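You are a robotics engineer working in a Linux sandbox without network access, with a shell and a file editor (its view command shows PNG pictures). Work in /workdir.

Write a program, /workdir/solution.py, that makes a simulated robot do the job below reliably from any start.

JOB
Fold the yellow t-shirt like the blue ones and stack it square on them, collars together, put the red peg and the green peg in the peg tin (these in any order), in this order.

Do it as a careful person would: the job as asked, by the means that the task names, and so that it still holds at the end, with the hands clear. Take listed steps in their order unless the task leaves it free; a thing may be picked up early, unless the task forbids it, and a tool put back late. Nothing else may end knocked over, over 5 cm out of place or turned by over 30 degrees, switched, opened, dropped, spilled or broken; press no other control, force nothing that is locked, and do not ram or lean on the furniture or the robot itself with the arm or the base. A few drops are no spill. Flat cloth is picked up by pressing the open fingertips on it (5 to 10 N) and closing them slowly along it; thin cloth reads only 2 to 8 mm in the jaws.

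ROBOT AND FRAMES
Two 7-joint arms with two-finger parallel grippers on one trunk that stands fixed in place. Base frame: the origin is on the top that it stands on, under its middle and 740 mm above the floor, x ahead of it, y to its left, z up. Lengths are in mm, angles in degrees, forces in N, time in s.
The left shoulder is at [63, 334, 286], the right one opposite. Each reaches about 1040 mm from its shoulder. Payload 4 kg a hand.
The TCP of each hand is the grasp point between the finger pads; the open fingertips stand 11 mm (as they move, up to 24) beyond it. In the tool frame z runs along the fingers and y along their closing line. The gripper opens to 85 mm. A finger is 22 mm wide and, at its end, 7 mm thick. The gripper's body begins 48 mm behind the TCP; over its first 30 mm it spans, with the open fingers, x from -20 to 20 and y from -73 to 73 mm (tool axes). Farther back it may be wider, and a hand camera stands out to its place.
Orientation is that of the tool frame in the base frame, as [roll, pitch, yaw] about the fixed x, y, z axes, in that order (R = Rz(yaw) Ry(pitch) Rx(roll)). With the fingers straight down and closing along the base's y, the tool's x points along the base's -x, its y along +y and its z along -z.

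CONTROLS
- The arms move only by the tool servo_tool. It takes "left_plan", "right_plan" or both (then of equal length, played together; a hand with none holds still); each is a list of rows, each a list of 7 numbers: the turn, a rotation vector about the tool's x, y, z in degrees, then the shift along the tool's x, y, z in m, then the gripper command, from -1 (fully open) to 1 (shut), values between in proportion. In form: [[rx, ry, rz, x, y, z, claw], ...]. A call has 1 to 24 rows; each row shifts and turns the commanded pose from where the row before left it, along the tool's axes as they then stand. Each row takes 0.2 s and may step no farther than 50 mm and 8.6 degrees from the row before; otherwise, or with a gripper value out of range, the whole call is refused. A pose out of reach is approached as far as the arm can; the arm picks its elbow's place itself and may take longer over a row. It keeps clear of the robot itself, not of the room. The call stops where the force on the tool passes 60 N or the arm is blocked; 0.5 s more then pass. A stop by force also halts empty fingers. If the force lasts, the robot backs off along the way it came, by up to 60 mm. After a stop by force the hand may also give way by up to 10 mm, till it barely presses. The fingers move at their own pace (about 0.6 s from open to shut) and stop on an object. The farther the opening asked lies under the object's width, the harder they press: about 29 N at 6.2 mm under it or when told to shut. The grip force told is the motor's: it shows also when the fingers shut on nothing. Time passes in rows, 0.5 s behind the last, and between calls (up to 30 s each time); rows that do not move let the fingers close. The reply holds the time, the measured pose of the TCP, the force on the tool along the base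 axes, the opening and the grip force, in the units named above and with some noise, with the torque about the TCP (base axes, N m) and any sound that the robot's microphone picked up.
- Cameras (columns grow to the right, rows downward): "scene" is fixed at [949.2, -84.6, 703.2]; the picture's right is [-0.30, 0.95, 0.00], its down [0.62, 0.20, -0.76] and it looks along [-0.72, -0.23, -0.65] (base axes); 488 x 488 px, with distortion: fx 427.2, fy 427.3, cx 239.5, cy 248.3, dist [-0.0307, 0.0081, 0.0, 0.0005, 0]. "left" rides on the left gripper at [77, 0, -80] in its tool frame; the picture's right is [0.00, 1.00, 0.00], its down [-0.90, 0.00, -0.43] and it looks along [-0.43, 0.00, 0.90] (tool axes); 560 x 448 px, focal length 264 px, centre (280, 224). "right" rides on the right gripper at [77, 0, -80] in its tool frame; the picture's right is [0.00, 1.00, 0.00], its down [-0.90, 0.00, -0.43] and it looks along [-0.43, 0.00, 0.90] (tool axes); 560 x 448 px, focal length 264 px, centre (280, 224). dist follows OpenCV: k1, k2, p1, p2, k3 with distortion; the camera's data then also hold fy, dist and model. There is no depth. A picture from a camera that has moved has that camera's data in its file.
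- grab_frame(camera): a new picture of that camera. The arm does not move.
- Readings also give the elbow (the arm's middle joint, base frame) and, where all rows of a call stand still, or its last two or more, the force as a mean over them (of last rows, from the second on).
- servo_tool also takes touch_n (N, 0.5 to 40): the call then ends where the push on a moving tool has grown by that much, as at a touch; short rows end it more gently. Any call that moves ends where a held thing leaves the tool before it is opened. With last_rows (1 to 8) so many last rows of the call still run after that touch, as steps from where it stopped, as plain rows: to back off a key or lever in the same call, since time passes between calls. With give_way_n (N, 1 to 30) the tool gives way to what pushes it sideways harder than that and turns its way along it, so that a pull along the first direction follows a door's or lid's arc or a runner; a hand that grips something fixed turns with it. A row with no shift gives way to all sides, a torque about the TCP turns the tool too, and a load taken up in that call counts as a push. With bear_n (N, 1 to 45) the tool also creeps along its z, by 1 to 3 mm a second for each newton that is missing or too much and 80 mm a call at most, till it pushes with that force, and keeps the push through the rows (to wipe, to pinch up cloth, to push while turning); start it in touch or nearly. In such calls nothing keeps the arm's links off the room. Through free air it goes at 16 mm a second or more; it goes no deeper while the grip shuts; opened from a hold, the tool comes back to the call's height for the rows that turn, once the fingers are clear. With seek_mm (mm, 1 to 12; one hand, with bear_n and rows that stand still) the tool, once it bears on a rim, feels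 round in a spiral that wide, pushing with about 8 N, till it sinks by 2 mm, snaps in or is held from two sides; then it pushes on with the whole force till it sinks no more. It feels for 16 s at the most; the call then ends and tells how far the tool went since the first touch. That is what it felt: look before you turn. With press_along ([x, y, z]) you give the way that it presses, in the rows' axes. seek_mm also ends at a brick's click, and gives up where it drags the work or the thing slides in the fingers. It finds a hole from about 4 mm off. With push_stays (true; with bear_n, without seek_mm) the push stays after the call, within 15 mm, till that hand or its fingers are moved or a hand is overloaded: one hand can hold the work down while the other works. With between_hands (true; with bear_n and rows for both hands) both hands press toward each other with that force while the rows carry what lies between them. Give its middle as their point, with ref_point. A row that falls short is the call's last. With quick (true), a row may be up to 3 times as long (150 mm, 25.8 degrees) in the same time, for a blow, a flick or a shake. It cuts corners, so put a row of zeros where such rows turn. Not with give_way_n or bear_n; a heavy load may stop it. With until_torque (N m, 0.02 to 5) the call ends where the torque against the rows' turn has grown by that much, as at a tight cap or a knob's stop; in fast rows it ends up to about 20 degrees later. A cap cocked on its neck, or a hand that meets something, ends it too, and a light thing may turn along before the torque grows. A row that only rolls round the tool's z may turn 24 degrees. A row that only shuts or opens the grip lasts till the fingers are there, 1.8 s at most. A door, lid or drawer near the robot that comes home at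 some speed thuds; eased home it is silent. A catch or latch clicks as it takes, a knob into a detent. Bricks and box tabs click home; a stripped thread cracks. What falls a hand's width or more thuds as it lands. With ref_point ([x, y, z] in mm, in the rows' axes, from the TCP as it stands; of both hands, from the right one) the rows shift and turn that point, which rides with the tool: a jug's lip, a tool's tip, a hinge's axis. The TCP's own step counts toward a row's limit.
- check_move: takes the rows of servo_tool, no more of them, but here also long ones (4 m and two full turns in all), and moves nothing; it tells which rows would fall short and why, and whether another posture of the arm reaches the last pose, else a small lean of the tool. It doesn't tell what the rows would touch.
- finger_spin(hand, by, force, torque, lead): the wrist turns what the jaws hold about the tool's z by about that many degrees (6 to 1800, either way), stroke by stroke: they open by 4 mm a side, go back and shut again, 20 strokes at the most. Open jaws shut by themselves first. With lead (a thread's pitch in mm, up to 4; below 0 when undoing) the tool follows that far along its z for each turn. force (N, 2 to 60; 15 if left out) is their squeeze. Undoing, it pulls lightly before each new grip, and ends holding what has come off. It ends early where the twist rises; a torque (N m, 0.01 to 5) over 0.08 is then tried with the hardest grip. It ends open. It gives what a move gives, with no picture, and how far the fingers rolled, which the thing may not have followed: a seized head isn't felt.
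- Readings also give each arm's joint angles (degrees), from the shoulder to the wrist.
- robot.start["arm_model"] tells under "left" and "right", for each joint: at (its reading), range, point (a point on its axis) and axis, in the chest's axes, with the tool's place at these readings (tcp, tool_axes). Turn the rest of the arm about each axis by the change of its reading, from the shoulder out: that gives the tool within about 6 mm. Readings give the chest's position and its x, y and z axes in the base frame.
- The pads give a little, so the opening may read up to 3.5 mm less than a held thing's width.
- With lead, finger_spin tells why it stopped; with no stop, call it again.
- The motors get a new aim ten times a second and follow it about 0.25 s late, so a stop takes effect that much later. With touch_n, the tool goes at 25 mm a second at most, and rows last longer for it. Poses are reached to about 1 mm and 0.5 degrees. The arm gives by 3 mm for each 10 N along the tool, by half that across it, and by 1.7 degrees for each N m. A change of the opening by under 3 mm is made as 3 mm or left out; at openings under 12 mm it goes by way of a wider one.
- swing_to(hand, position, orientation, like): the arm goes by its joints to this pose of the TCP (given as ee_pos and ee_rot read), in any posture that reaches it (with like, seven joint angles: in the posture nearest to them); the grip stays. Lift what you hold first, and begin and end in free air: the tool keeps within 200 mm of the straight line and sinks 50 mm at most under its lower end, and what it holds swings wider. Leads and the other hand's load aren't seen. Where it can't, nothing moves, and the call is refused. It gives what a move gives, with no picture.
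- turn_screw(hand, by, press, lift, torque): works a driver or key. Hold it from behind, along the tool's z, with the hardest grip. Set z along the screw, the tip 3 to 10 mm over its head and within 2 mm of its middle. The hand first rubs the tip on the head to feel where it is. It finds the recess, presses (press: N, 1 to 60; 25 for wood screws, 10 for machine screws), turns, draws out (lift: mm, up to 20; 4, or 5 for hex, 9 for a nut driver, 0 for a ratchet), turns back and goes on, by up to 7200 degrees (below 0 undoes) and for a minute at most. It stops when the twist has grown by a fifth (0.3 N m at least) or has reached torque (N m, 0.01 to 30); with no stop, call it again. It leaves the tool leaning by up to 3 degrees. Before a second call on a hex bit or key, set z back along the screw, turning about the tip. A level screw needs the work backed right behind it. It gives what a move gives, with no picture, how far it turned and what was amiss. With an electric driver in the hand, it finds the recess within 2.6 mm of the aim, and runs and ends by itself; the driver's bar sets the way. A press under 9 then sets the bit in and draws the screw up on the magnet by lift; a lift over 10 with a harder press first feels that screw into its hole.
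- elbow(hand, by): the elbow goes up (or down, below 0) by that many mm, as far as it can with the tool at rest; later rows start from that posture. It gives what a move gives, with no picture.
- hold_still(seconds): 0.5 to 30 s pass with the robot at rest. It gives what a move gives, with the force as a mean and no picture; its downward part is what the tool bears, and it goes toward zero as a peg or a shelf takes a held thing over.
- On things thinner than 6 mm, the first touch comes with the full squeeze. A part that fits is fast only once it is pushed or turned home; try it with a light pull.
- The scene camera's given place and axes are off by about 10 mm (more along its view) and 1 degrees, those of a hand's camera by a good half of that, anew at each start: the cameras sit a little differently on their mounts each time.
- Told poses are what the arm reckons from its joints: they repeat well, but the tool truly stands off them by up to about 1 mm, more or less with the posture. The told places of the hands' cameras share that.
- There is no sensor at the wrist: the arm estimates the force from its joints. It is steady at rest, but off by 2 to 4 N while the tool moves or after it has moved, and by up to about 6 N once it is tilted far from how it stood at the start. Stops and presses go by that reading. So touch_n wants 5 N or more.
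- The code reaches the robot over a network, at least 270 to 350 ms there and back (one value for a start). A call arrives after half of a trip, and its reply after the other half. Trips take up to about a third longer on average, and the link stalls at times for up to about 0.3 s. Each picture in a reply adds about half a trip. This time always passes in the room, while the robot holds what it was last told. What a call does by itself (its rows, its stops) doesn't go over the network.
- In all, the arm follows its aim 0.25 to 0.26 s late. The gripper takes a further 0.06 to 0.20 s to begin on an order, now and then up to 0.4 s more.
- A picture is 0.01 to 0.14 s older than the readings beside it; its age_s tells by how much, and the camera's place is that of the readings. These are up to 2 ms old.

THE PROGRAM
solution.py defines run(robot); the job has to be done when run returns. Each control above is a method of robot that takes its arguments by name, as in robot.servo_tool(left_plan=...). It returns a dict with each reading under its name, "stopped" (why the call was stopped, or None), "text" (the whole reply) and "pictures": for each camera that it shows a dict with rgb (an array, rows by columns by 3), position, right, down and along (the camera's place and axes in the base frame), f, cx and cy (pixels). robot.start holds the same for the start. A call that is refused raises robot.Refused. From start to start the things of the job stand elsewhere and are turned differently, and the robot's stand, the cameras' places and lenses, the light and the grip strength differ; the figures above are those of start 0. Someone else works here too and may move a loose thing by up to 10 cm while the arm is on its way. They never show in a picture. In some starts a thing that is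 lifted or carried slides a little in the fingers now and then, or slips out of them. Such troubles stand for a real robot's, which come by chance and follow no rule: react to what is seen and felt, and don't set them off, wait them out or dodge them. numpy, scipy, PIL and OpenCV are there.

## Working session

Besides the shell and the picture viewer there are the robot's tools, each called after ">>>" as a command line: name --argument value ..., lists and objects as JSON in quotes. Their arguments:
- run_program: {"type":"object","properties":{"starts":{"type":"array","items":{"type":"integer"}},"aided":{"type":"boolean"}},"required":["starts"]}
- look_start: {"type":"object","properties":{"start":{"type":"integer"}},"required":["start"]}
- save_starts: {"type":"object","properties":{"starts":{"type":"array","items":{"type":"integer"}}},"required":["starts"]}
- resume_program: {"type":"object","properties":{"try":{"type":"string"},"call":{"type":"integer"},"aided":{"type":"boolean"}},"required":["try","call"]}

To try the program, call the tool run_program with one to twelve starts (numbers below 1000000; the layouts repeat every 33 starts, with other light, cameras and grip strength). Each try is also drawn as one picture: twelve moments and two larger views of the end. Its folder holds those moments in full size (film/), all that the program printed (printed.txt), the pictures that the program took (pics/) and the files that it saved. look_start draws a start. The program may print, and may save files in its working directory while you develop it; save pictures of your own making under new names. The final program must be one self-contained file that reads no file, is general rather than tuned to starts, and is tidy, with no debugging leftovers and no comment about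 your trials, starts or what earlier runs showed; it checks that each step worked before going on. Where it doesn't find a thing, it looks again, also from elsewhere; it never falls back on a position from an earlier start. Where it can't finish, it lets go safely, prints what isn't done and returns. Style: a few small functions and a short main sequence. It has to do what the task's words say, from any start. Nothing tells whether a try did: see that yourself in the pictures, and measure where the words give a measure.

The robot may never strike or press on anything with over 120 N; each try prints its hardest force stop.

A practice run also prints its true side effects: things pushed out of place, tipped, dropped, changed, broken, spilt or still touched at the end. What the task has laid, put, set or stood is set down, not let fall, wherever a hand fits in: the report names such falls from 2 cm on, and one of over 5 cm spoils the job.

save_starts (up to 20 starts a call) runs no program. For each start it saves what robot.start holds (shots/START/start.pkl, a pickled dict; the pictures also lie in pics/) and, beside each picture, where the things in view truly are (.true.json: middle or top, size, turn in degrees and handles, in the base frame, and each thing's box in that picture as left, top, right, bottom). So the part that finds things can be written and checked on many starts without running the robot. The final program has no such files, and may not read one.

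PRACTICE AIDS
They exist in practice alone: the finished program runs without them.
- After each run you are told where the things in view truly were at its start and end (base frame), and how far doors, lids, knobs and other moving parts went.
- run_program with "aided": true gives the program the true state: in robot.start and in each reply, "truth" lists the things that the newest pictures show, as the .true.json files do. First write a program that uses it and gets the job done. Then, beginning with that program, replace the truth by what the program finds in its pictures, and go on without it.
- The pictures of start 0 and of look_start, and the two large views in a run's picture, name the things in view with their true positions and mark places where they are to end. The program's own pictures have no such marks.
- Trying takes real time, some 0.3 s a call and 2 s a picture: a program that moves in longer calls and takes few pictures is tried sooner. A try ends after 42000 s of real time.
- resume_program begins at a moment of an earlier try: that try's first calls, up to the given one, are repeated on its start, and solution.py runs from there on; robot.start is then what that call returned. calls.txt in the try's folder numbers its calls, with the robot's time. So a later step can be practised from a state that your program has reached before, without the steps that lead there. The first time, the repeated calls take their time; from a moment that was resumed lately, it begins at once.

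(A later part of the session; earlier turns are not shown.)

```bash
    points = points.reshape(2, -1).T
    distance = distance_to(outline)(points)
    near = (np.abs(np.abs(distance) - 17) < 4) & view.shows(view.to_pixels(points, z))
    wrong = (view.sample(view.strength("yellow"), points[near], z) > LEVEL["yellow"]) != (distance[near] < 0)
    return wrong.sum() <= 0.15 * near.sum()


def peg_in(view, colour):
    """The peg of that colour, u along it and away from the robot, or None."""
    found = []
    for pixels in view.outlines(colour, bridge=4):
        hull = cv2.convexHull(view.to_plane(pixels, PEG_HEIGHT / 2).astype(np.float32))[:, 0].astype(float)
        if not view.shows(pixels).all() or not 400 < area(hull) < 3500 or np.abs(hull).max() > 680:
            continue
        points = resample(hull, 1.0)
        frame = Frame(points.mean(axis=0), bearing(np.linalg.svd(points - points.mean(axis=0), full_matrices=False)[2][0]))
        shape = frame.local(points)
        frame.origin = frame.at((shape[:, 0].min() + shape[:, 0].max()) / 2)
        back, front = (np.mean(span(frame.local(points), 1, u)) for u in (-22, 22))
        peg = Frame(frame.at(0, (back + front) / 2), wrap(frame.angle + bearing([44, front - back]), 180))
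        misfit = abs(np.ptp(shape[:, 0]) - PEG_LENGTH)
        if misfit < 16 and np.ptp(shape[:, 1]) < 40:
            found.append((misfit, peg))
    return min(found, key=lambda candidate: candidate[0])[1] if found else None


def rim_points(grow):
    """Points along the four straight sides of the tin's rim, moved outward by `grow`."""
    half_length, half_width = TIN_LENGTH / 2 - 2 + grow, TIN_WIDTH / 2 - 2 + grow
    along, ones = np.linspace(-1, 1, 24), np.ones(24)
    return np.array([np.c_[along * (TIN_LENGTH / 2 - 14), side * half_width * ones] for side in (-1, 1)]
                    + [np.c_[side * half_length * ones, along * (TIN_WIDTH / 2 - 14)] for side in (-1, 1)])


def fit_rim(view, guesses, front_only=False):
    """The tin whose bright rim fits best near one of the guesses (x, y, angle), or None."""
    light = np.log(view.rgb[..., 2] + 8)
    used = rim_points(0)[..., 0] > (10 if front_only else -np.inf)

    def contrast(tin):
        inner, rim, outer = (view.sample(light, Frame(tin[:2], tin[2]).placed(rim_points(grow)), TIN_HEIGHT)
                             for grow in (-4.5, 0, 4.5))
        lead = np.tanh((rim - inner) * 3) + np.tanh((rim - outer) * 3)
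        return np.array([side[part].mean() for side, part in zip(lead, used) if part.any()])

    tin = min((descend(lambda tin: -contrast(tin).mean(), guess, [2, 2, 2]) for guess in guesses), key=lambda fit: fit.fun).x
    return Frame(tin[:2], tin[2]) if contrast(tin).min() > 0.3 and contrast(tin).mean() > 0.7 else None


def tin_in(view):
    """The tin, u along it and away from the robot, or None."""
    cell = 2.0
    grid = view.to_plane(view.centre[None] - [0, 50], TIN_HEIGHT) + np.moveaxis(np.mgrid[-300:300:cell, -300:300:cell], 0, -1)
    light = view.sample(np.log(view.rgb[..., 2] + 8), grid, TIN_HEIGHT)
    ridges = np.minimum(cv2.morphologyEx(light, cv2.MORPH_TOPHAT, np.ones((7, 7), np.uint8)), 0.25)
    ridges = cv2.GaussianBlur((ridges * view.shows(view.to_pixels(grid, TIN_HEIGHT))).astype(np.float32), (0, 0), 1.0)
    guesses = []
    for angle in np.arange(-90, 90, 4.0):
        score = 1.0
        for side in rim_points(0):
            kernel = np.zeros((81, 81), np.float32)
            np.add.at(kernel, tuple(np.round(Frame(40, angle).placed(side / cell)).astype(int).T), 1)
            score = score * np.maximum(cv2.filter2D(ridges, -1, kernel, borderType=cv2.BORDER_CONSTANT), 0)
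        guesses.append((score.max(), *grid.reshape(-1, 2)[score.argmax()], angle))
    return fit_rim(view, np.array(sorted(guesses, reverse=True))[:4, 1:])


# ---------------------------------------------------------------- moving

FINGERS_DOWN = Rotation.from_euler("x", 180, degrees=True)


def pose(place, z, facing, opening=OPEN, roll=0.0, pitch=0.0):
    """Fingertips at that place and height, pointing down; `facing` is the side that the hand's camera is on."""
    return np.array([*place, z, facing, roll, pitch, opening], float)


def changed(goal, z=None, opening=None):
    return np.r_[goal[:2], goal[2] if z is None else z, goal[3:6], goal[6] if opening is None else opening]


def tool(goal):
    """The TCP's position and rotation for a pose."""
    rotation = Rotation.from_euler("ZXY", goal[3:6], degrees=True) * FINGERS_DOWN
    return goal[:3] - rotation.apply([0, 0, TIP]), rotation


def claw(opening):
    return float(1 - 2 * opening / OPEN)


class Rig:
    """The robot with its newest readings and picture, moved by poses instead of rows."""

    def __init__(self, robot):
        self.robot, self.state, self.view = robot, robot.start, None
        self.opening = dict.fromkeys(HANDS, OPEN)
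        self.mount = np.zeros(6)

    def here(self, hand):
        rotation = Rotation.from_euler("xyz", self.state[hand + "_ee_rot"], degrees=True)
        return np.r_[self.state[hand + "_ee_pos"] + rotation.apply([0, 0, TIP]),
                     (rotation * FINGERS_DOWN).as_euler("ZXY", degrees=True), self.opening[hand]]

    def holds(self, hands, least, most=OPEN):
        return all(self.opening[hand] == SHUT and least < self.state[hand + "_width"] < most for hand in hands)

    def swing(self, hand, goal):
        """Goes to a pose by the joints, into the elbow-up posture with the wrist in the middle of its range."""
        position, rotation = tool(goal)
        side = 1 if hand == "left" else -1
        heading = bearing(position - self.robot.start["arm_model"][hand]["point"][0])
        like = [-side * heading, 20, 0, 90, 0, 70, side * (heading - goal[3])]
        try:
            self.state = self.robot.swing_to(hand=hand, position=position.tolist(), like=[float(q) for q in like],
                                             orientation=rotation.as_euler("xyz", degrees=True).tolist())
        except self.robot.Refused:
            return False
        return not self.state["stopped"]

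    def rows(self, hand, poses):
        (position, rotation), rows = tool(self.here(hand)), []
        for goal in poses:
            place, turned = tool(goal)
            rows.append([*(rotation.inv() * turned).as_rotvec(degrees=True).tolist(),
                         *(rotation.inv().apply(place - position) / 1000).tolist(), claw(goal[6])])
            position, rotation = place, turned
        return rows

    def go(self, ways, step=44.0, **options):
        """Leads each hand through its list of poses, in step with the other. Tells whether all arrived."""
        ways = {hand: np.array([self.here(hand), *way]) for hand, way in ways.items()}
        legs = np.diff(list(ways.values()), axis=1)
        counts = np.maximum(np.linalg.norm(legs[..., :3], axis=-1) / step, np.linalg.norm(legs[..., 3:6], axis=-1) / 7)
        counts = np.maximum(np.ceil(counts.max(axis=0)), 1).astype(int)
        paths = {hand: np.vstack([np.linspace(a, b, n + 1)[1:] for a, b, n in zip(way, way[1:], counts)])
                 for hand, way in ways.items()}
        for hand, path in paths.items():
            path[:, 6] = np.repeat(ways[hand][1:, 6], counts)
        for first in range(0, counts.sum(), 24):
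            parts = {hand: path[first:first + 24] for hand, path in paths.items()}
            self.state = self.robot.servo_tool(**{hand + "_plan": self.rows(hand, parts[hand]) for hand in parts}, **options)
            self.opening.update({hand: part[-1, 6] for hand, part in parts.items()})
            miss = max(np.linalg.norm((self.here(hand) - part[-1])[:6] * [1, 1, 1, 10, 10, 10]) for hand, part in parts.items())
            if self.state["stopped"] or miss > 16:
                return False
        return True

    def grip(self, hands, openings, rub=0.0, **options):
        """Sets the fingers to one opening after the other, with the hands at rest or rubbing to and fro."""
        rows = [[0, 0, 0, rub / 1000 * (-1) ** n, 0, 0, claw(opening)] for n, opening in enumerate(openings)]
        self.state = self.robot.servo_tool(**{hand + "_plan": rows for hand in hands}, **options)
        self.opening.update(dict.fromkeys(hands, openings[-1]))

    def rise(self, hands, z):
        """Straight up to at least that height."""
        low = [hand for hand in hands if self.here(hand)[2] < z - 3]
        if low:
            self.go({hand: [changed(self.here(hand), z)] for hand in low})

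    def snap(self):
        self.view = View(self.robot.grab_frame(camera="right")["pictures"]["right"], self.mount)
        return self.view

    def look(self, goal):
        """The right hand's view from that pose; what it holds stays held."""
        self.rise(["right"], min(goal[2], 120))
        self.go({"right": [changed(goal, opening=SHUT if self.holds(["right"], 1.5) else OPEN)]})
        return self.snap()


LEFT_REST = pose((470, 520), 280, 0)


def station(place, height):
    """A pose from which the right camera sees the table round that place; far to the left it looks out sideways."""
    if place[1] > 100:
        return pose(place - [0, height / 4], height * 0.75, 90, pitch=-15)
    return pose(place + [height / 8, 0], height, 0)


def search(rig, name, finder, near, height, first=()):
    """Looks at a place, then on all sides of it, then all over the table, until the finder sees the thing."""
    beside = np.array([[0, 0], [90, 0], [0, 90], [-90, 0], [0, -90]])
    parts = sorted((RIGHT_PART, MIDDLE_PART, LEFT_PART), key=lambda part: np.linalg.norm(part - near))
    places = [*(near + beside), *(part + shift for part in parts for shift in beside[:4])]
    for goal in [*first, *(station(place, height) for place in places)]:
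        found = finder(rig.look(goal))
        if found is not None:
            return found
    raise Unfinished(f"the {name} was not found")


def let_go(rig):
    """Lowers whatever is held until it rests, opens the fingers and raises the hands."""
    holding = [hand for hand in HANDS if rig.holds([hand], 1.5)]
    if holding:
        rig.go({hand: [changed(rig.here(hand), PEG_GRIP_Z)] for hand in holding}, step=10, touch_n=7)
        rig.grip(holding, [30] * 3)
    rig.rise(HANDS, 100)


def get_ready(rig):
    """Brings both arms into their working posture and finds how the right camera sits on its mount."""
    waiting = {"left": LEFT_REST, "right": station(MIDDLE_PART, 400)}
    for hand in HANDS * 2:
        if hand in waiting and rig.swing(hand, waiting[hand]):
            del waiting[hand]
    if waiting:
        raise Unfinished("the arms cannot take up their working posture")
    for _ in range(TRIES):
        middle = see_garment(rig, "yellow", CLOTH_Z, MIDDLE_PART).mean(axis=0)
        whole = rig.view.picture
        others = [rig.look(pose(middle + shift, z, facing)).picture
                  for shift, z, facing in (((40, -50), 360, -80), ((110, -30), 160, 10), ((40, 0), 360, 90))]
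        mount, misfit = fit_mount(whole, others)
        if misfit < 3:
            rig.mount = mount
            return
    raise Unfinished("the views of the yellow t-shirt do not agree")


# ---------------------------------------------------------------- the shirt

def see_garment(rig, colour, z, near):
    """The outline of the garment of that colour, with the left arm out of the way."""
    rig.rise(HANDS, 100)
    rig.go({"left": [LEFT_REST]})
    return search(rig, colour + " t-shirt", lambda view: garment_in(view, colour, z), near, 400)


def pinch(rig, grips, outline, least):
    """Presses both hands' fingertips on the shirt and closes them along it. Tells whether both hold enough of it."""
    z, opening = grips["left"][2], grips["left"][6]
    above = {hand: changed(grip, z + 40, OPEN) for hand, grip in grips.items()}
    if not rig.go({hand: [goal + [20, 0, 80, 0, 0, 0, 0], goal] for hand, goal in above.items()}):
        return False
    if not shirt_lies_along(rig.snap(), outline, z - 6):
        return False
    rig.go({hand: [changed(grip, z + 40)] * 2 + [grip] for hand, grip in grips.items()})
    for _ in range(TRIES):
        rig.grip(HANDS, [opening] * 6, bear_n=8)
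        if min(rig.state[hand + "_contact_force"][2] for hand in HANDS) > 4:
            break
    rig.grip(HANDS, [*np.linspace(opening, 14, 7)[1:], SHUT, SHUT, SHUT], rub=0.2, bear_n=8)
    if rig.holds(HANDS, least):
        return True
    rig.grip(HANDS, [opening] * 3)
    return False


def fold_under(rig, shirt, side, shift):
    """Lifts one side by its fold line until sleeve and side hang, and lays the fold down outward over them.

    That draws the shirt along by `shift`. Tells whether both hands kept hold.
    """
    frame, opening = shirt.frame, 30
    places = {"left": frame.at(28, side * CREASE), "right": frame.at(shirt.length - 22, side * CREASE)}
    out = side * frame.axes[1]
    end = shift - opening / 2 * out
    top = end - 182 * out

    def way(*stops):
        return {hand: [pose(place + move, z, frame.angle, gap) for move, z, gap in stops] for hand, place in places.items()}

    if not pinch(rig, {hand: pose(place, 9, frame.angle, opening) for hand, place in places.items()}, shirt.outline, 1.5):
        return False
    rig.go(way((top / 2 + 10 * out, 123, SHUT), (top, 170, SHUT)), step=25)
    held = rig.holds(HANDS, 1.5)
    end = end if held else 0 * end
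    rig.go(way((end, 17, SHUT)), step=25)
    rig.go(way((end, 17, 36), (end, 17, 36), (end + 12 * out, 52, 36), (end + 12 * out, 107, 36)), step=30)
    return held


def tuck_side(rig, shirt, side, neck):
    """Folds one side under, drawing the neck toward that place, until nothing shows beyond the fold line."""
    for _ in range(TRIES):
        along, across = shirt.frame.local(neck)
        shift = np.array([np.clip(along, -20, 20), side * np.clip(side * across, 5, 100)]) @ shirt.frame.axes
        drawn = shift * fold_under(rig, shirt, side, shift)
        shirt = follow_shirt(shirt, see_garment(rig, "yellow", CLOTH_Z, shirt.middle + drawn), side, drawn)
        if (side * shirt.shape[:, 1]).max() < CREASE + 25:
            return shirt
    raise Unfinished("a side of the yellow t-shirt does not stay folded under")


def fold_sides(rig):
    """Makes a strip of the flat shirt, midway between the arms."""
    shirt = flat_shirt(see_garment(rig, "yellow", CLOTH_Z, MIDDLE_PART))
    if abs(shirt.frame.angle) > 60:
        raise Unfinished("the yellow t-shirt lies turned too far for both hands")
    shirt = tuck_side(rig, shirt, 1, np.array([97.0, -70.0]))
    return tuck_side(rig, shirt, -1, shirt.frame.origin)


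def carry_by_fold(rig, shirt, base, target, top):
    """Lifts the shirt by its cross fold so that it hangs in half, and lays it with the collar half on top.

    `base` is the height that it lies on, `target` the frame for its middle and `top` the height there. The hands hold it
    well inside its sides, so that the tucked-in parts cannot swing out. Tells whether it was lifted.
    """
    opening, is_strip = 50, shirt.length > 330
    length = shirt.length / 2 + 9 if is_strip else shirt.length
    fold = length if is_strip else length - 18
    hang = length - opening / 2
    high, low = PILE_TOP + hang + 15, top + 14
    end = length / 2 - opening / 2 - 1
    begin = end - hang - 15

    def way(frame, *stops):
        """Near the robot the hands lean outward, since upright they would not reach there."""
        return {hand: [pose(frame.at(u, 43 * side), z, frame.angle + 90 * side, gap,
                            side * leans * np.clip(0.15 * (430 - frame.at(u)[0]), 0, 45), 6) for u, z, gap, leans in stops]
                for hand, side in zip(HANDS, (1, -1))}

    grips = {hand: stops[0] for hand, stops in way(shirt.frame, (fold, base + 12, opening, False)).items()}
    if not pinch(rig, grips, shirt.outline, 5.5):
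        return False
    rig.go(way(shirt.frame, (fold - 60, base + hang - 10, SHUT, False), (fold - 60, high, SHUT, False)), step=25)
    for stops in ([(begin, high)], [(begin, top + hang - 4), (end, low)]):
        if not rig.holds(HANDS, 1.5):
            raise Unfinished("the yellow t-shirt slipped out of a hand")
        rig.go(way(target, *((u, z, SHUT, True) for u, z in stops)), step=22)
    if abs(rig.here("left")[2] - low) > 25:
        raise Unfinished("the yellow t-shirt could not be laid down")
    rig.go(way(target, (end + 4, low, 20, True), (end + 8, low, 36, True), (end + 8, low, 36, True),
               (end + 18, low + 35, 36, True), (end + 18, low + 80, 36, True)), step=30)
    return True


def lies_square(shirt, pile, view):
    """Whether the folded shirt is centred on the pile, lined up with it, and hides it."""
    blue = [view.to_plane(pixels, PILE_TOP - 10) for pixels in view.outlines("blue")]
    blue = [points for points in blue if np.linalg.norm(points.mean(axis=0) - pile.middle) < 220]
    showing = max((np.percentile(distance_to(shirt.outline)(points), 90) for points in blue), default=0)
    return (np.linalg.norm(shirt.middle - pile.middle) < 18 and abs(shirt.frame.angle - pile.frame.angle) < 7
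            and showing < 25)


def stack_shirt(rig, strip):
    """Folds the strip in half onto the pile. If it does not lie square there, it goes back to the table for another try."""
    table = Frame(strip.middle, strip.frame.angle)
    pile, on_pile = None, False
    for _ in range(2 * TRIES):
        if not on_pile:
            pile = folded(see_garment(rig, "blue", PILE_TOP - 10, LEFT_PART if pile is None else pile.middle))
            if abs(pile.frame.angle) > 60:
                raise Unfinished("the blue pile lies turned too far for both hands")
        stack = Frame(pile.middle, pile.frame.angle)
        source, base, target, top = (stack, PILE_TOP, table, 0) if on_pile else (table, 0, stack, PILE_TOP)
        shirt = folded(see_garment(rig, "yellow", base + 9, source.origin), source.angle)
        if on_pile and lies_square(shirt, pile, rig.view):
            return shirt, pile
        on_pile ^= carry_by_fold(rig, shirt, base, target, top)
    raise Unfinished("the yellow t-shirt does not lie square on the pile")


def fold_and_stack(rig):
    shirt, pile = stack_shirt(rig, fold_sides(rig))
    beyond = distance_to(pile.outline)(shirt.outline).max()
    if max(abs(shirt.length - pile.length), abs(shirt.width - pile.width), beyond) > 25:
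        print("The yellow t-shirt is on the pile, but its size or an edge is off by more than 25 mm.")


# ---------------------------------------------------------------- the pegs

RIGHT = ["right"]


def find_tin(rig, near):
    """The tin, seen from close above it."""
    if near is None:
        near = search(rig, "peg tin", tin_in, RIGHT_PART, 220)
    return search(rig, "peg tin", tin_in, near.origin, 220, [pose(near.at(-10), 125, near.angle)])


def lies_in(tin, peg):
    ends = tin.local(np.array([peg.at(-PEG_LENGTH / 2), peg.at(PEG_LENGTH / 2)]))
    return (np.abs(ends) < [TIN_LENGTH / 2 + 3, TIN_WIDTH / 2]).all()


def make_room(rig, peg, obstacles):
    """Drags the peg by its top away from anything that stands where a finger must go. Tells whether it had to."""
    near = peg.local(obstacles)
    near = near[(np.abs(near) < [15, 28]).all(axis=1)]
    if not len(near):
        return False
    away, facing = -np.sign(near[:, 1].mean()), wrap(peg.angle + 90, 180)
    rig.go({"right": [pose(peg.at(0, 6 * away), z, facing, 3) for z in (80, CARRY_Z)]})
    rig.go({"right": [pose(peg.at(0, 6 * away), PEG_HEIGHT - 4, facing, 3)]}, step=4, touch_n=5)
    rig.go({"right": [pose(peg.at(0, 36 * away), rig.here("right")[2], facing, 3)]}, step=5)
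    return True


def pick_peg(rig, colour, peg, tin):
    """Takes the peg by its middle, after a last look from just above it. Tells whether it is held."""
    view = rig.look(pose(peg.origin, 80, peg.angle))
    peg = peg_in(view, colour)
    if peg is None:
        return False
    obstacles = [tin.placed(rim_points(2).reshape(-1, 2))]
    for other in (peg_in(view, name) for name in {"red", "green"} - {colour}):
        if other is not None:
            obstacles.append([other.at(u) for u in np.linspace(-PEG_LENGTH / 2, PEG_LENGTH / 2, 12)])
    if make_room(rig, peg, np.vstack(obstacles)):
        return False
    grip = pose(peg.origin, PEG_GRIP_Z, peg.angle, 30)
    rig.go({"right": [changed(grip, CARRY_Z)] * 2})
    if rig.go({"right": [grip]}, step=8, touch_n=8):
        rig.grip(RIGHT, [SHUT] * 2)
        if not rig.holds(RIGHT, 6, 26):
            rig.grip(RIGHT, [36] * 2)
    rig.rise(RIGHT, CARRY_Z)
    return rig.holds(RIGHT, 6)


def held_ahead(rig, colour):
    """How far the held peg's middle is ahead of the fingers, judged by its end in the newest picture."""
    hand = rig.here("right")
    pixels = np.vstack([np.empty((0, 2)), *rig.view.outlines(colour)])
    points = Frame(hand[:2], hand[3]).local(rig.view.to_plane(pixels, hand[2] + PEG_HEIGHT - PEG_GRIP_Z))
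    points = points[(np.abs(points) < [PEG_LENGTH, 12]).all(axis=1)]
    return points[:, 0].max(initial=0) - PEG_LENGTH / 2


def lower_into_tin(rig, tin, ahead, side):
    """Lowers the held peg into one half of the tin until it rests, and lets go unless it met the rim."""
    spot = pose(tin.at(-ahead, 8 * side), TIN_FLOOR + PEG_GRIP_Z, tin.angle, SHUT)
    rig.go({"right": [changed(spot, CARRY_Z)]})
    rig.go({"right": [spot]}, step=4, touch_n=6)
    if rig.here("right")[2] < spot[2] + PEG_HEIGHT + 3:
        rig.go({"right": [changed(rig.here("right"), rig.here("right")[2] + 1, rig.state["right_width"] + 8)] * 3})
    rig.rise(RIGHT, CARRY_Z)


def take_to_tin(rig, colour, tin, side):
    """Carries the held peg low to the tin and sets it in. If that cannot be done, it is set back where it was."""
    source = rig.here("right")
    for _ in range(2):
        rig.go({"right": [pose(tin.origin, CARRY_Z, tin.angle, SHUT)]}, step=30)
        if not rig.holds(RIGHT, 6):
            return
        seen = fit_rim(rig.snap(), [np.r_[tin.origin, tin.angle]], front_only=True)
        ahead = held_ahead(rig, colour)
        if seen is not None and abs(ahead) < 24:
            lower_into_tin(rig, seen, ahead, side)
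            break
    if rig.holds(RIGHT, 6):
        rig.go({"right": [source]}, step=30)
        let_go(rig)


def push_aside(rig, tin, peg, side):
    """Pushes the peg that lies in the tin to the wall on that side, which leaves room for the next one."""
    u, v = tin.local(peg.origin)
    if -12 < side * v < 18:
        start = pose(tin.at(u, side * max(side * v - 22, -16)), TIN_FLOOR + 4, tin.angle, SHUT)
        rig.go({"right": [changed(start, CARRY_Z)] * 2})
        if rig.go({"right": [start]}, step=4, touch_n=6):
            rig.go({"right": [pose(tin.at(u, 3 * side), start[2], tin.angle, SHUT)]}, step=3, touch_n=6)
        rig.rise(RIGHT, CARRY_Z)


def put_peg_in_tin(rig, colour, side, tin):
    """Gives the tin and the peg once the peg is seen lying in it."""
    for tries_left in range(2 * TRIES, -1, -1):
        tin = find_tin(rig, tin)
        peg = peg_in(rig.view, colour) or search(rig, colour + " peg", lambda view: peg_in(view, colour), tin.at(80), 220)
        if lies_in(tin, peg):
            return tin, peg
        if tries_left and pick_peg(rig, colour, peg, tin):
            take_to_tin(rig, colour, tin, side)
    raise Unfinished(f"the {colour} peg could not be put in the tin")


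# ---------------------------------------------------------------- the job

def run(robot):
    rig = Rig(robot)
    to_do = ["folding and stacking the yellow t-shirt", "the red peg", "the green peg"]
    try:
        get_ready(rig)
        fold_and_stack(rig)
        to_do.pop(0)
        tin, peg = put_peg_in_tin(rig, "red", -1, None)
        push_aside(rig, tin, peg, -1)
        to_do.pop(0)
        tin, _ = put_peg_in_tin(rig, "green", 1, tin)
        put_peg_in_tin(rig, "red", -1, tin)
        print("Done: the yellow t-shirt is folded and stacked, and both pegs are in the tin.")
    except (Unfinished, robot.Refused) as trouble:
        let_go(rig)
        print(f"Stopped: {trouble}. Not done: {', '.join(to_do)}.")
EOF
cat > dev/hooks.py <<'EOF'


# ---- development hooks
import pickle, time, traceback, functools
np.set_printoptions(precision=1, suppress=True, linewidth=250)
_LOG = open("log.txt", "a")
_T0 = time.time()
_RIG = []
P = {}
def _fmt(x):
    if isinstance(x, Garment): return f"G({_fmt(x.frame)} {x.length:.0f}x{x.width:.0f})"
    if isinstance(x, Frame): return f"F({x.origin[0]:.1f},{x.origin[1]:.1f},{x.angle:.1f})"
    if isinstance(x, float): return "%.2f" % x
    if isinstance(x, tuple): return "(" + " ".join(map(_fmt, x)) + ")"
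    return str(x)
def note(*a):
    t = _RIG[0].state["time"] if _RIG else 0
    print("%.0f/%.0f" % (t, time.time() - _T0), *map(_fmt, a), file=_LOG, flush=True)
def hands(rig):
    return " ".join(f"| {h[0]} {rig.here(h)[:4]} Fz{rig.state[h+'_contact_force'][2]} w{rig.state[h+'_width']}" for h in HANDS)
_n = [0]
def _grab(self, cam):
    r = self.robot.grab_frame(camera=cam); _n[0] += 1
    pickle.dump({"pic": r["pictures"][cam], "truth": r.get("truth"), "mount": self.mount}, open(f"shot_{_n[0]:02d}_{cam}.pkl", "wb"))
    note("shot", _n[0], cam)
    return r["pictures"][cam]
def _snap(self):
    self.view = View(_grab(self, "right"), self.mount); return self.view
Rig.snap = _snap
_go = Rig.go
def _go2(self, ways, *a, **k):
    ok = _go(self, ways, *a, **k)
    extra = [l[-110:] for l in self.state["text"].split("\n") if "out of reach" in l or "sound" in l or "heard" in l or "short by" in l]
    if not ok or extra:
        note("GO", ok, str(self.state["stopped"])[:90], extra, {h: (self.here(h) - w[-1])[:6] for h, w in ways.items()})
    if any(self.opening[h] == SHUT for h in ways): note("held", hands(self))
    return ok
Rig.go = _go2
_grip = Rig.grip
def _grip2(self, *a, **k):
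    _grip(self, *a, **k); note("grip", self.state["stopped"] or "", hands(self))
Rig.grip = _grip2
_init = Rig.__init__
def _init2(self, robot):
    _init(self, robot); _RIG.append(self)
Rig.__init__ = _init2
def _log(name):
    f = globals()[name]
    def g(*a, **k):
        r = f(*a, **k); note(name, *[x for x in a if isinstance(x, str)], r); return r
    globals()[name] = g
for _name in "fit_mount flat_shirt follow_shirt folded shirt_lies_along peg_in fit_rim pinch fold_under carry_by_fold lies_square make_room pick_peg held_ahead".split(): _log(_name)
EOF
cat > dev/b.sh <<'EOF'
#!/bin/bash
# b.sh [extra.py] : final + hooks + extra -> solution.py
cd /workdir/dev
cat final.py hooks.py $1 > ../solution.py
python3 -m py_compile ../solution.py && echo built
EOF
cat > dev/t3.py <<'EOF'
import pickle,glob,time
exec(open('dev/final.py').read())
np.set_printoptions(precision=1,suppress=True,linewidth=200)
for d in sorted(glob.glob('runs/011*'))[:12]:
    L=lambda n: pickle.load(open(glob.glob(d+'/shot_%02d*'%n)[0],'rb'))
    V=lambda n: View(L(n)['pic'],L(n)['mount'])
    m,e=fit_mount(L(2)['pic'],[L(n)['pic'] for n in (3,4,5)])
    s=flat_shirt(garment_in(V(6),'yellow',3)); t0=time.time()
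    s1=follow_shirt(s,garment_in(V(7),'yellow',3),1,np.array([10.,70])); t1=time.time()-t0
    s2=follow_shirt(s1,garment_in(V(9),'yellow',3),-1,np.array([0.,-5]))
    p=folded(garment_in(V(8),'blue',32)); top=folded(garment_in(V(14),'yellow',51),p.frame.angle) if garment_in(V(14),'yellow',51) is not None else None
    print(d[-7:],m-L(6)['mount'],'%.2f'%e,s1.frame.origin,s1.shape[:,1].max().round(),s2.frame.origin,s2.shape[:,1].min().round(),'%.1fs'%t1,'pile %.0f %.0f'%(p.length,p.width),top and (lies_square(top,p,V(14)),p.frame.local(top.middle)-[p.length/2,0],distance_to(p.outline)(top.outline).max().round()))
EOF
python3 dev/t3.py
```

```text
_start0 [0. 0. 0. 0. 0. 0.] 0.84 [ 94.  -69.7] 100.0 [ 91.  -77.7] -94.0 0.2s pile 221 181 (np.True_, array([3.3, 1.4]), np.float64(21.0))
_start1 [0. 0. 0. 0. 0. 0.] 1.02 [ 99.2 -79.5] 92.0 [100.6 -87.1] -89.0 0.2s pile 220 179 (True, array([1.8, 3. ]), np.float64(20.0))
start10 [0. 0. 0. 0. 0. 0.] 0.74 [ 95.4 -75.2] 87.0 [ 93.9 -74.7] -93.0 0.2s pile 220 180 None
start11 [0. 0. 0. 0. 0. 0.] 0.84 [ 99.4 -66.4] 88.0 [ 98.7 -65.4] -84.0 0.1s pile 221 179 (True, array([1.3, 1.6]), np.float64(19.0))
_start2 [0. 0. 0. 0. 0. 0.] 0.77 [ 98.2 -70.5] 91.0 [102.4 -76.7] -87.0 0.2s pile 221 179 (np.True_, array([ 2.8, -3.5]), np.float64(18.0))
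_start3 [0. 0. 0. 0. 0. 0.] 0.82 [ 95.8 -76.5] 102.0 [ 95.1 -78.4] -98.0 0.2s pile 222 181 (np.True_, array([2.8, 2.5]), np.float64(17.0))
_start4 [0. 0. 0. 0. 0. 0.] 0.77 [ 96.  -74.8] 94.0 [ 97.1 -83.7] -81.0 0.2s pile 220 179 (True, array([ 3.3, -1.7]), np.float64(14.0))
_start5 [0. 0. 0. 0. 0. 0.] 0.73 [104.5 -97.8] 94.0 [ 105.9 -105.8] -88.0 0.1s pile 225 179 (np.True_, array([0.3, 1.9]), np.float64(12.0))
_start6 [0. 0. 0. 0. 0. 0.] 0.73 [ 95.4 -72.9] 88.0 [ 97.3 -71.8] -91.0 0.2s pile 222 180 (np.True_, array([1.4, 0.5]), np.float64(12.0))
_start7 [0. 0. 0. 0. 0. 0.] 0.73 [ 97.5 -74.4] 90.0 [ 99.  -80.9] -83.0 0.2s pile 221 180 (np.True_, array([3.6, 2.5]), np.float64(16.0))
_start8 [0. 0. 0. 0. 0. 0.] 0.77 [ 99.3 -74.4] 91.0 [ 98.4 -80.7] -85.0 0.1s pile 221 180 (np.True_, array([3. , 3.7]), np.float64(12.0))
_start9 [0. 0. 0. 0. 0. 0.] 0.75 [ 96.9 -75.7] 87.0 [ 99.6 -74.6] -89.0 0.2s pile 222 180 (np.True_, array([0. , 1.3]), np.float64(10.0))
```

```bash
cd /workdir && ls && ls dev && cat dev/b.sh && cat dev/hooks.py && wc dev/final.py
```

```text
__pycache__
dev
pics
runs
shots
solution.py
start0
b.sh
e1.py
e2.py
e3.py
e4.py
e5.py
e6.py
e7.py
e8.py
e9.py
final.py
grid.py
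hooks.py
lib.py
mk.sh
mounts007.pkl
old
ortho.py
p_const.py
p_head.py
p_move.py
p_pegs.py
p_see.py
p_see2.py
p_shirt.py
p_start.py
sheet.py
strips.py
t1.py
t2.py
t3.py
tops.py
var.py
w.py
#!/bin/bash
# b.sh [extra.py] : final + hooks + extra -> solution.py
cd /workdir/dev
cat final.py hooks.py $1 > ../solution.py
python3 -m py_compile ../solution.py && echo built


# ---- development hooks
import pickle, time, traceback, functools
np.set_printoptions(precision=1, suppress=True, linewidth=250)
_LOG = open("log.txt", "a")
_T0 = time.time()
_RIG = []
P = {}
def _fmt(x):
    if isinstance(x, Garment): return f"G({_fmt(x.frame)} {x.length:.0f}x{x.width:.0f})"
    if isinstance(x, Frame): return f"F({x.origin[0]:.1f},{x.origin[1]:.1f},{x.angle:.1f})"
    if isinstance(x, float): return "%.2f" % x
    if isinstance(x, tuple): return "(" + " ".join(map(_fmt, x)) + ")"
    return str(x)
def note(*a):
    t = _RIG[0].state["time"] if _RIG else 0
    print("%.0f/%.0f" % (t, time.time() - _T0), *map(_fmt, a), file=_LOG, flush=True)
def hands(rig):
    return " ".join(f"| {h[0]} {rig.here(h)[:4]} Fz{rig.state[h+'_contact_force'][2]} w{rig.state[h+'_width']}" for h in HANDS)
_n = [0]
def _grab(self, cam):
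    r = self.robot.grab_frame(camera=cam); _n[0] += 1
    pickle.dump({"pic": r["pictures"][cam], "truth": r.get("truth"), "mount": self.mount}, open(f"shot_{_n[0]:02d}_{cam}.pkl", "wb"))
    note("shot", _n[0], cam)
    return r["pictures"][cam]
def _snap(self):
    self.view = View(_grab(self, "right"), self.mount); return self.view
Rig.snap = _snap
_go = Rig.go
def _go2(self, ways, *a, **k):
    ok = _go(self, ways, *a, **k)
    extra = [l[-110:] for l in self.state["text"].split("\n") if "out of reach" in l or "sound" in l or "heard" in l or "short by" in l]
    if not ok or extra:
        note("GO", ok, str(self.state["stopped"])[:90], extra, {h: (self.here(h) - w[-1])[:6] for h, w in ways.items()})
    if any(self.opening[h] == SHUT for h in ways): note("held", hands(self))
    return ok
Rig.go = _go2
_grip = Rig.grip
def _grip2(self, *a, **k):
    _grip(self, *a, **k); note("grip", self.state["stopped"] or "", hands(self))
Rig.grip = _grip2
_init = Rig.__init__
def _init2(self, robot):
    _init(self, robot); _RIG.append(self)
Rig.__init__ = _init2
def _log(name):
    f = globals()[name]
    def g(*a, **k):
        r = f(*a, **k); note(name, *[x for x in a if isinstance(x, str)], r); return r
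    globals()[name] = g
for _name in "fit_mount flat_shirt follow_shirt folded shirt_lies_along peg_in fit_rim pinch fold_under carry_by_fold lies_square make_room pick_peg held_ahead".split(): _log(_name)
  759  4313 35661 dev/final.py
```

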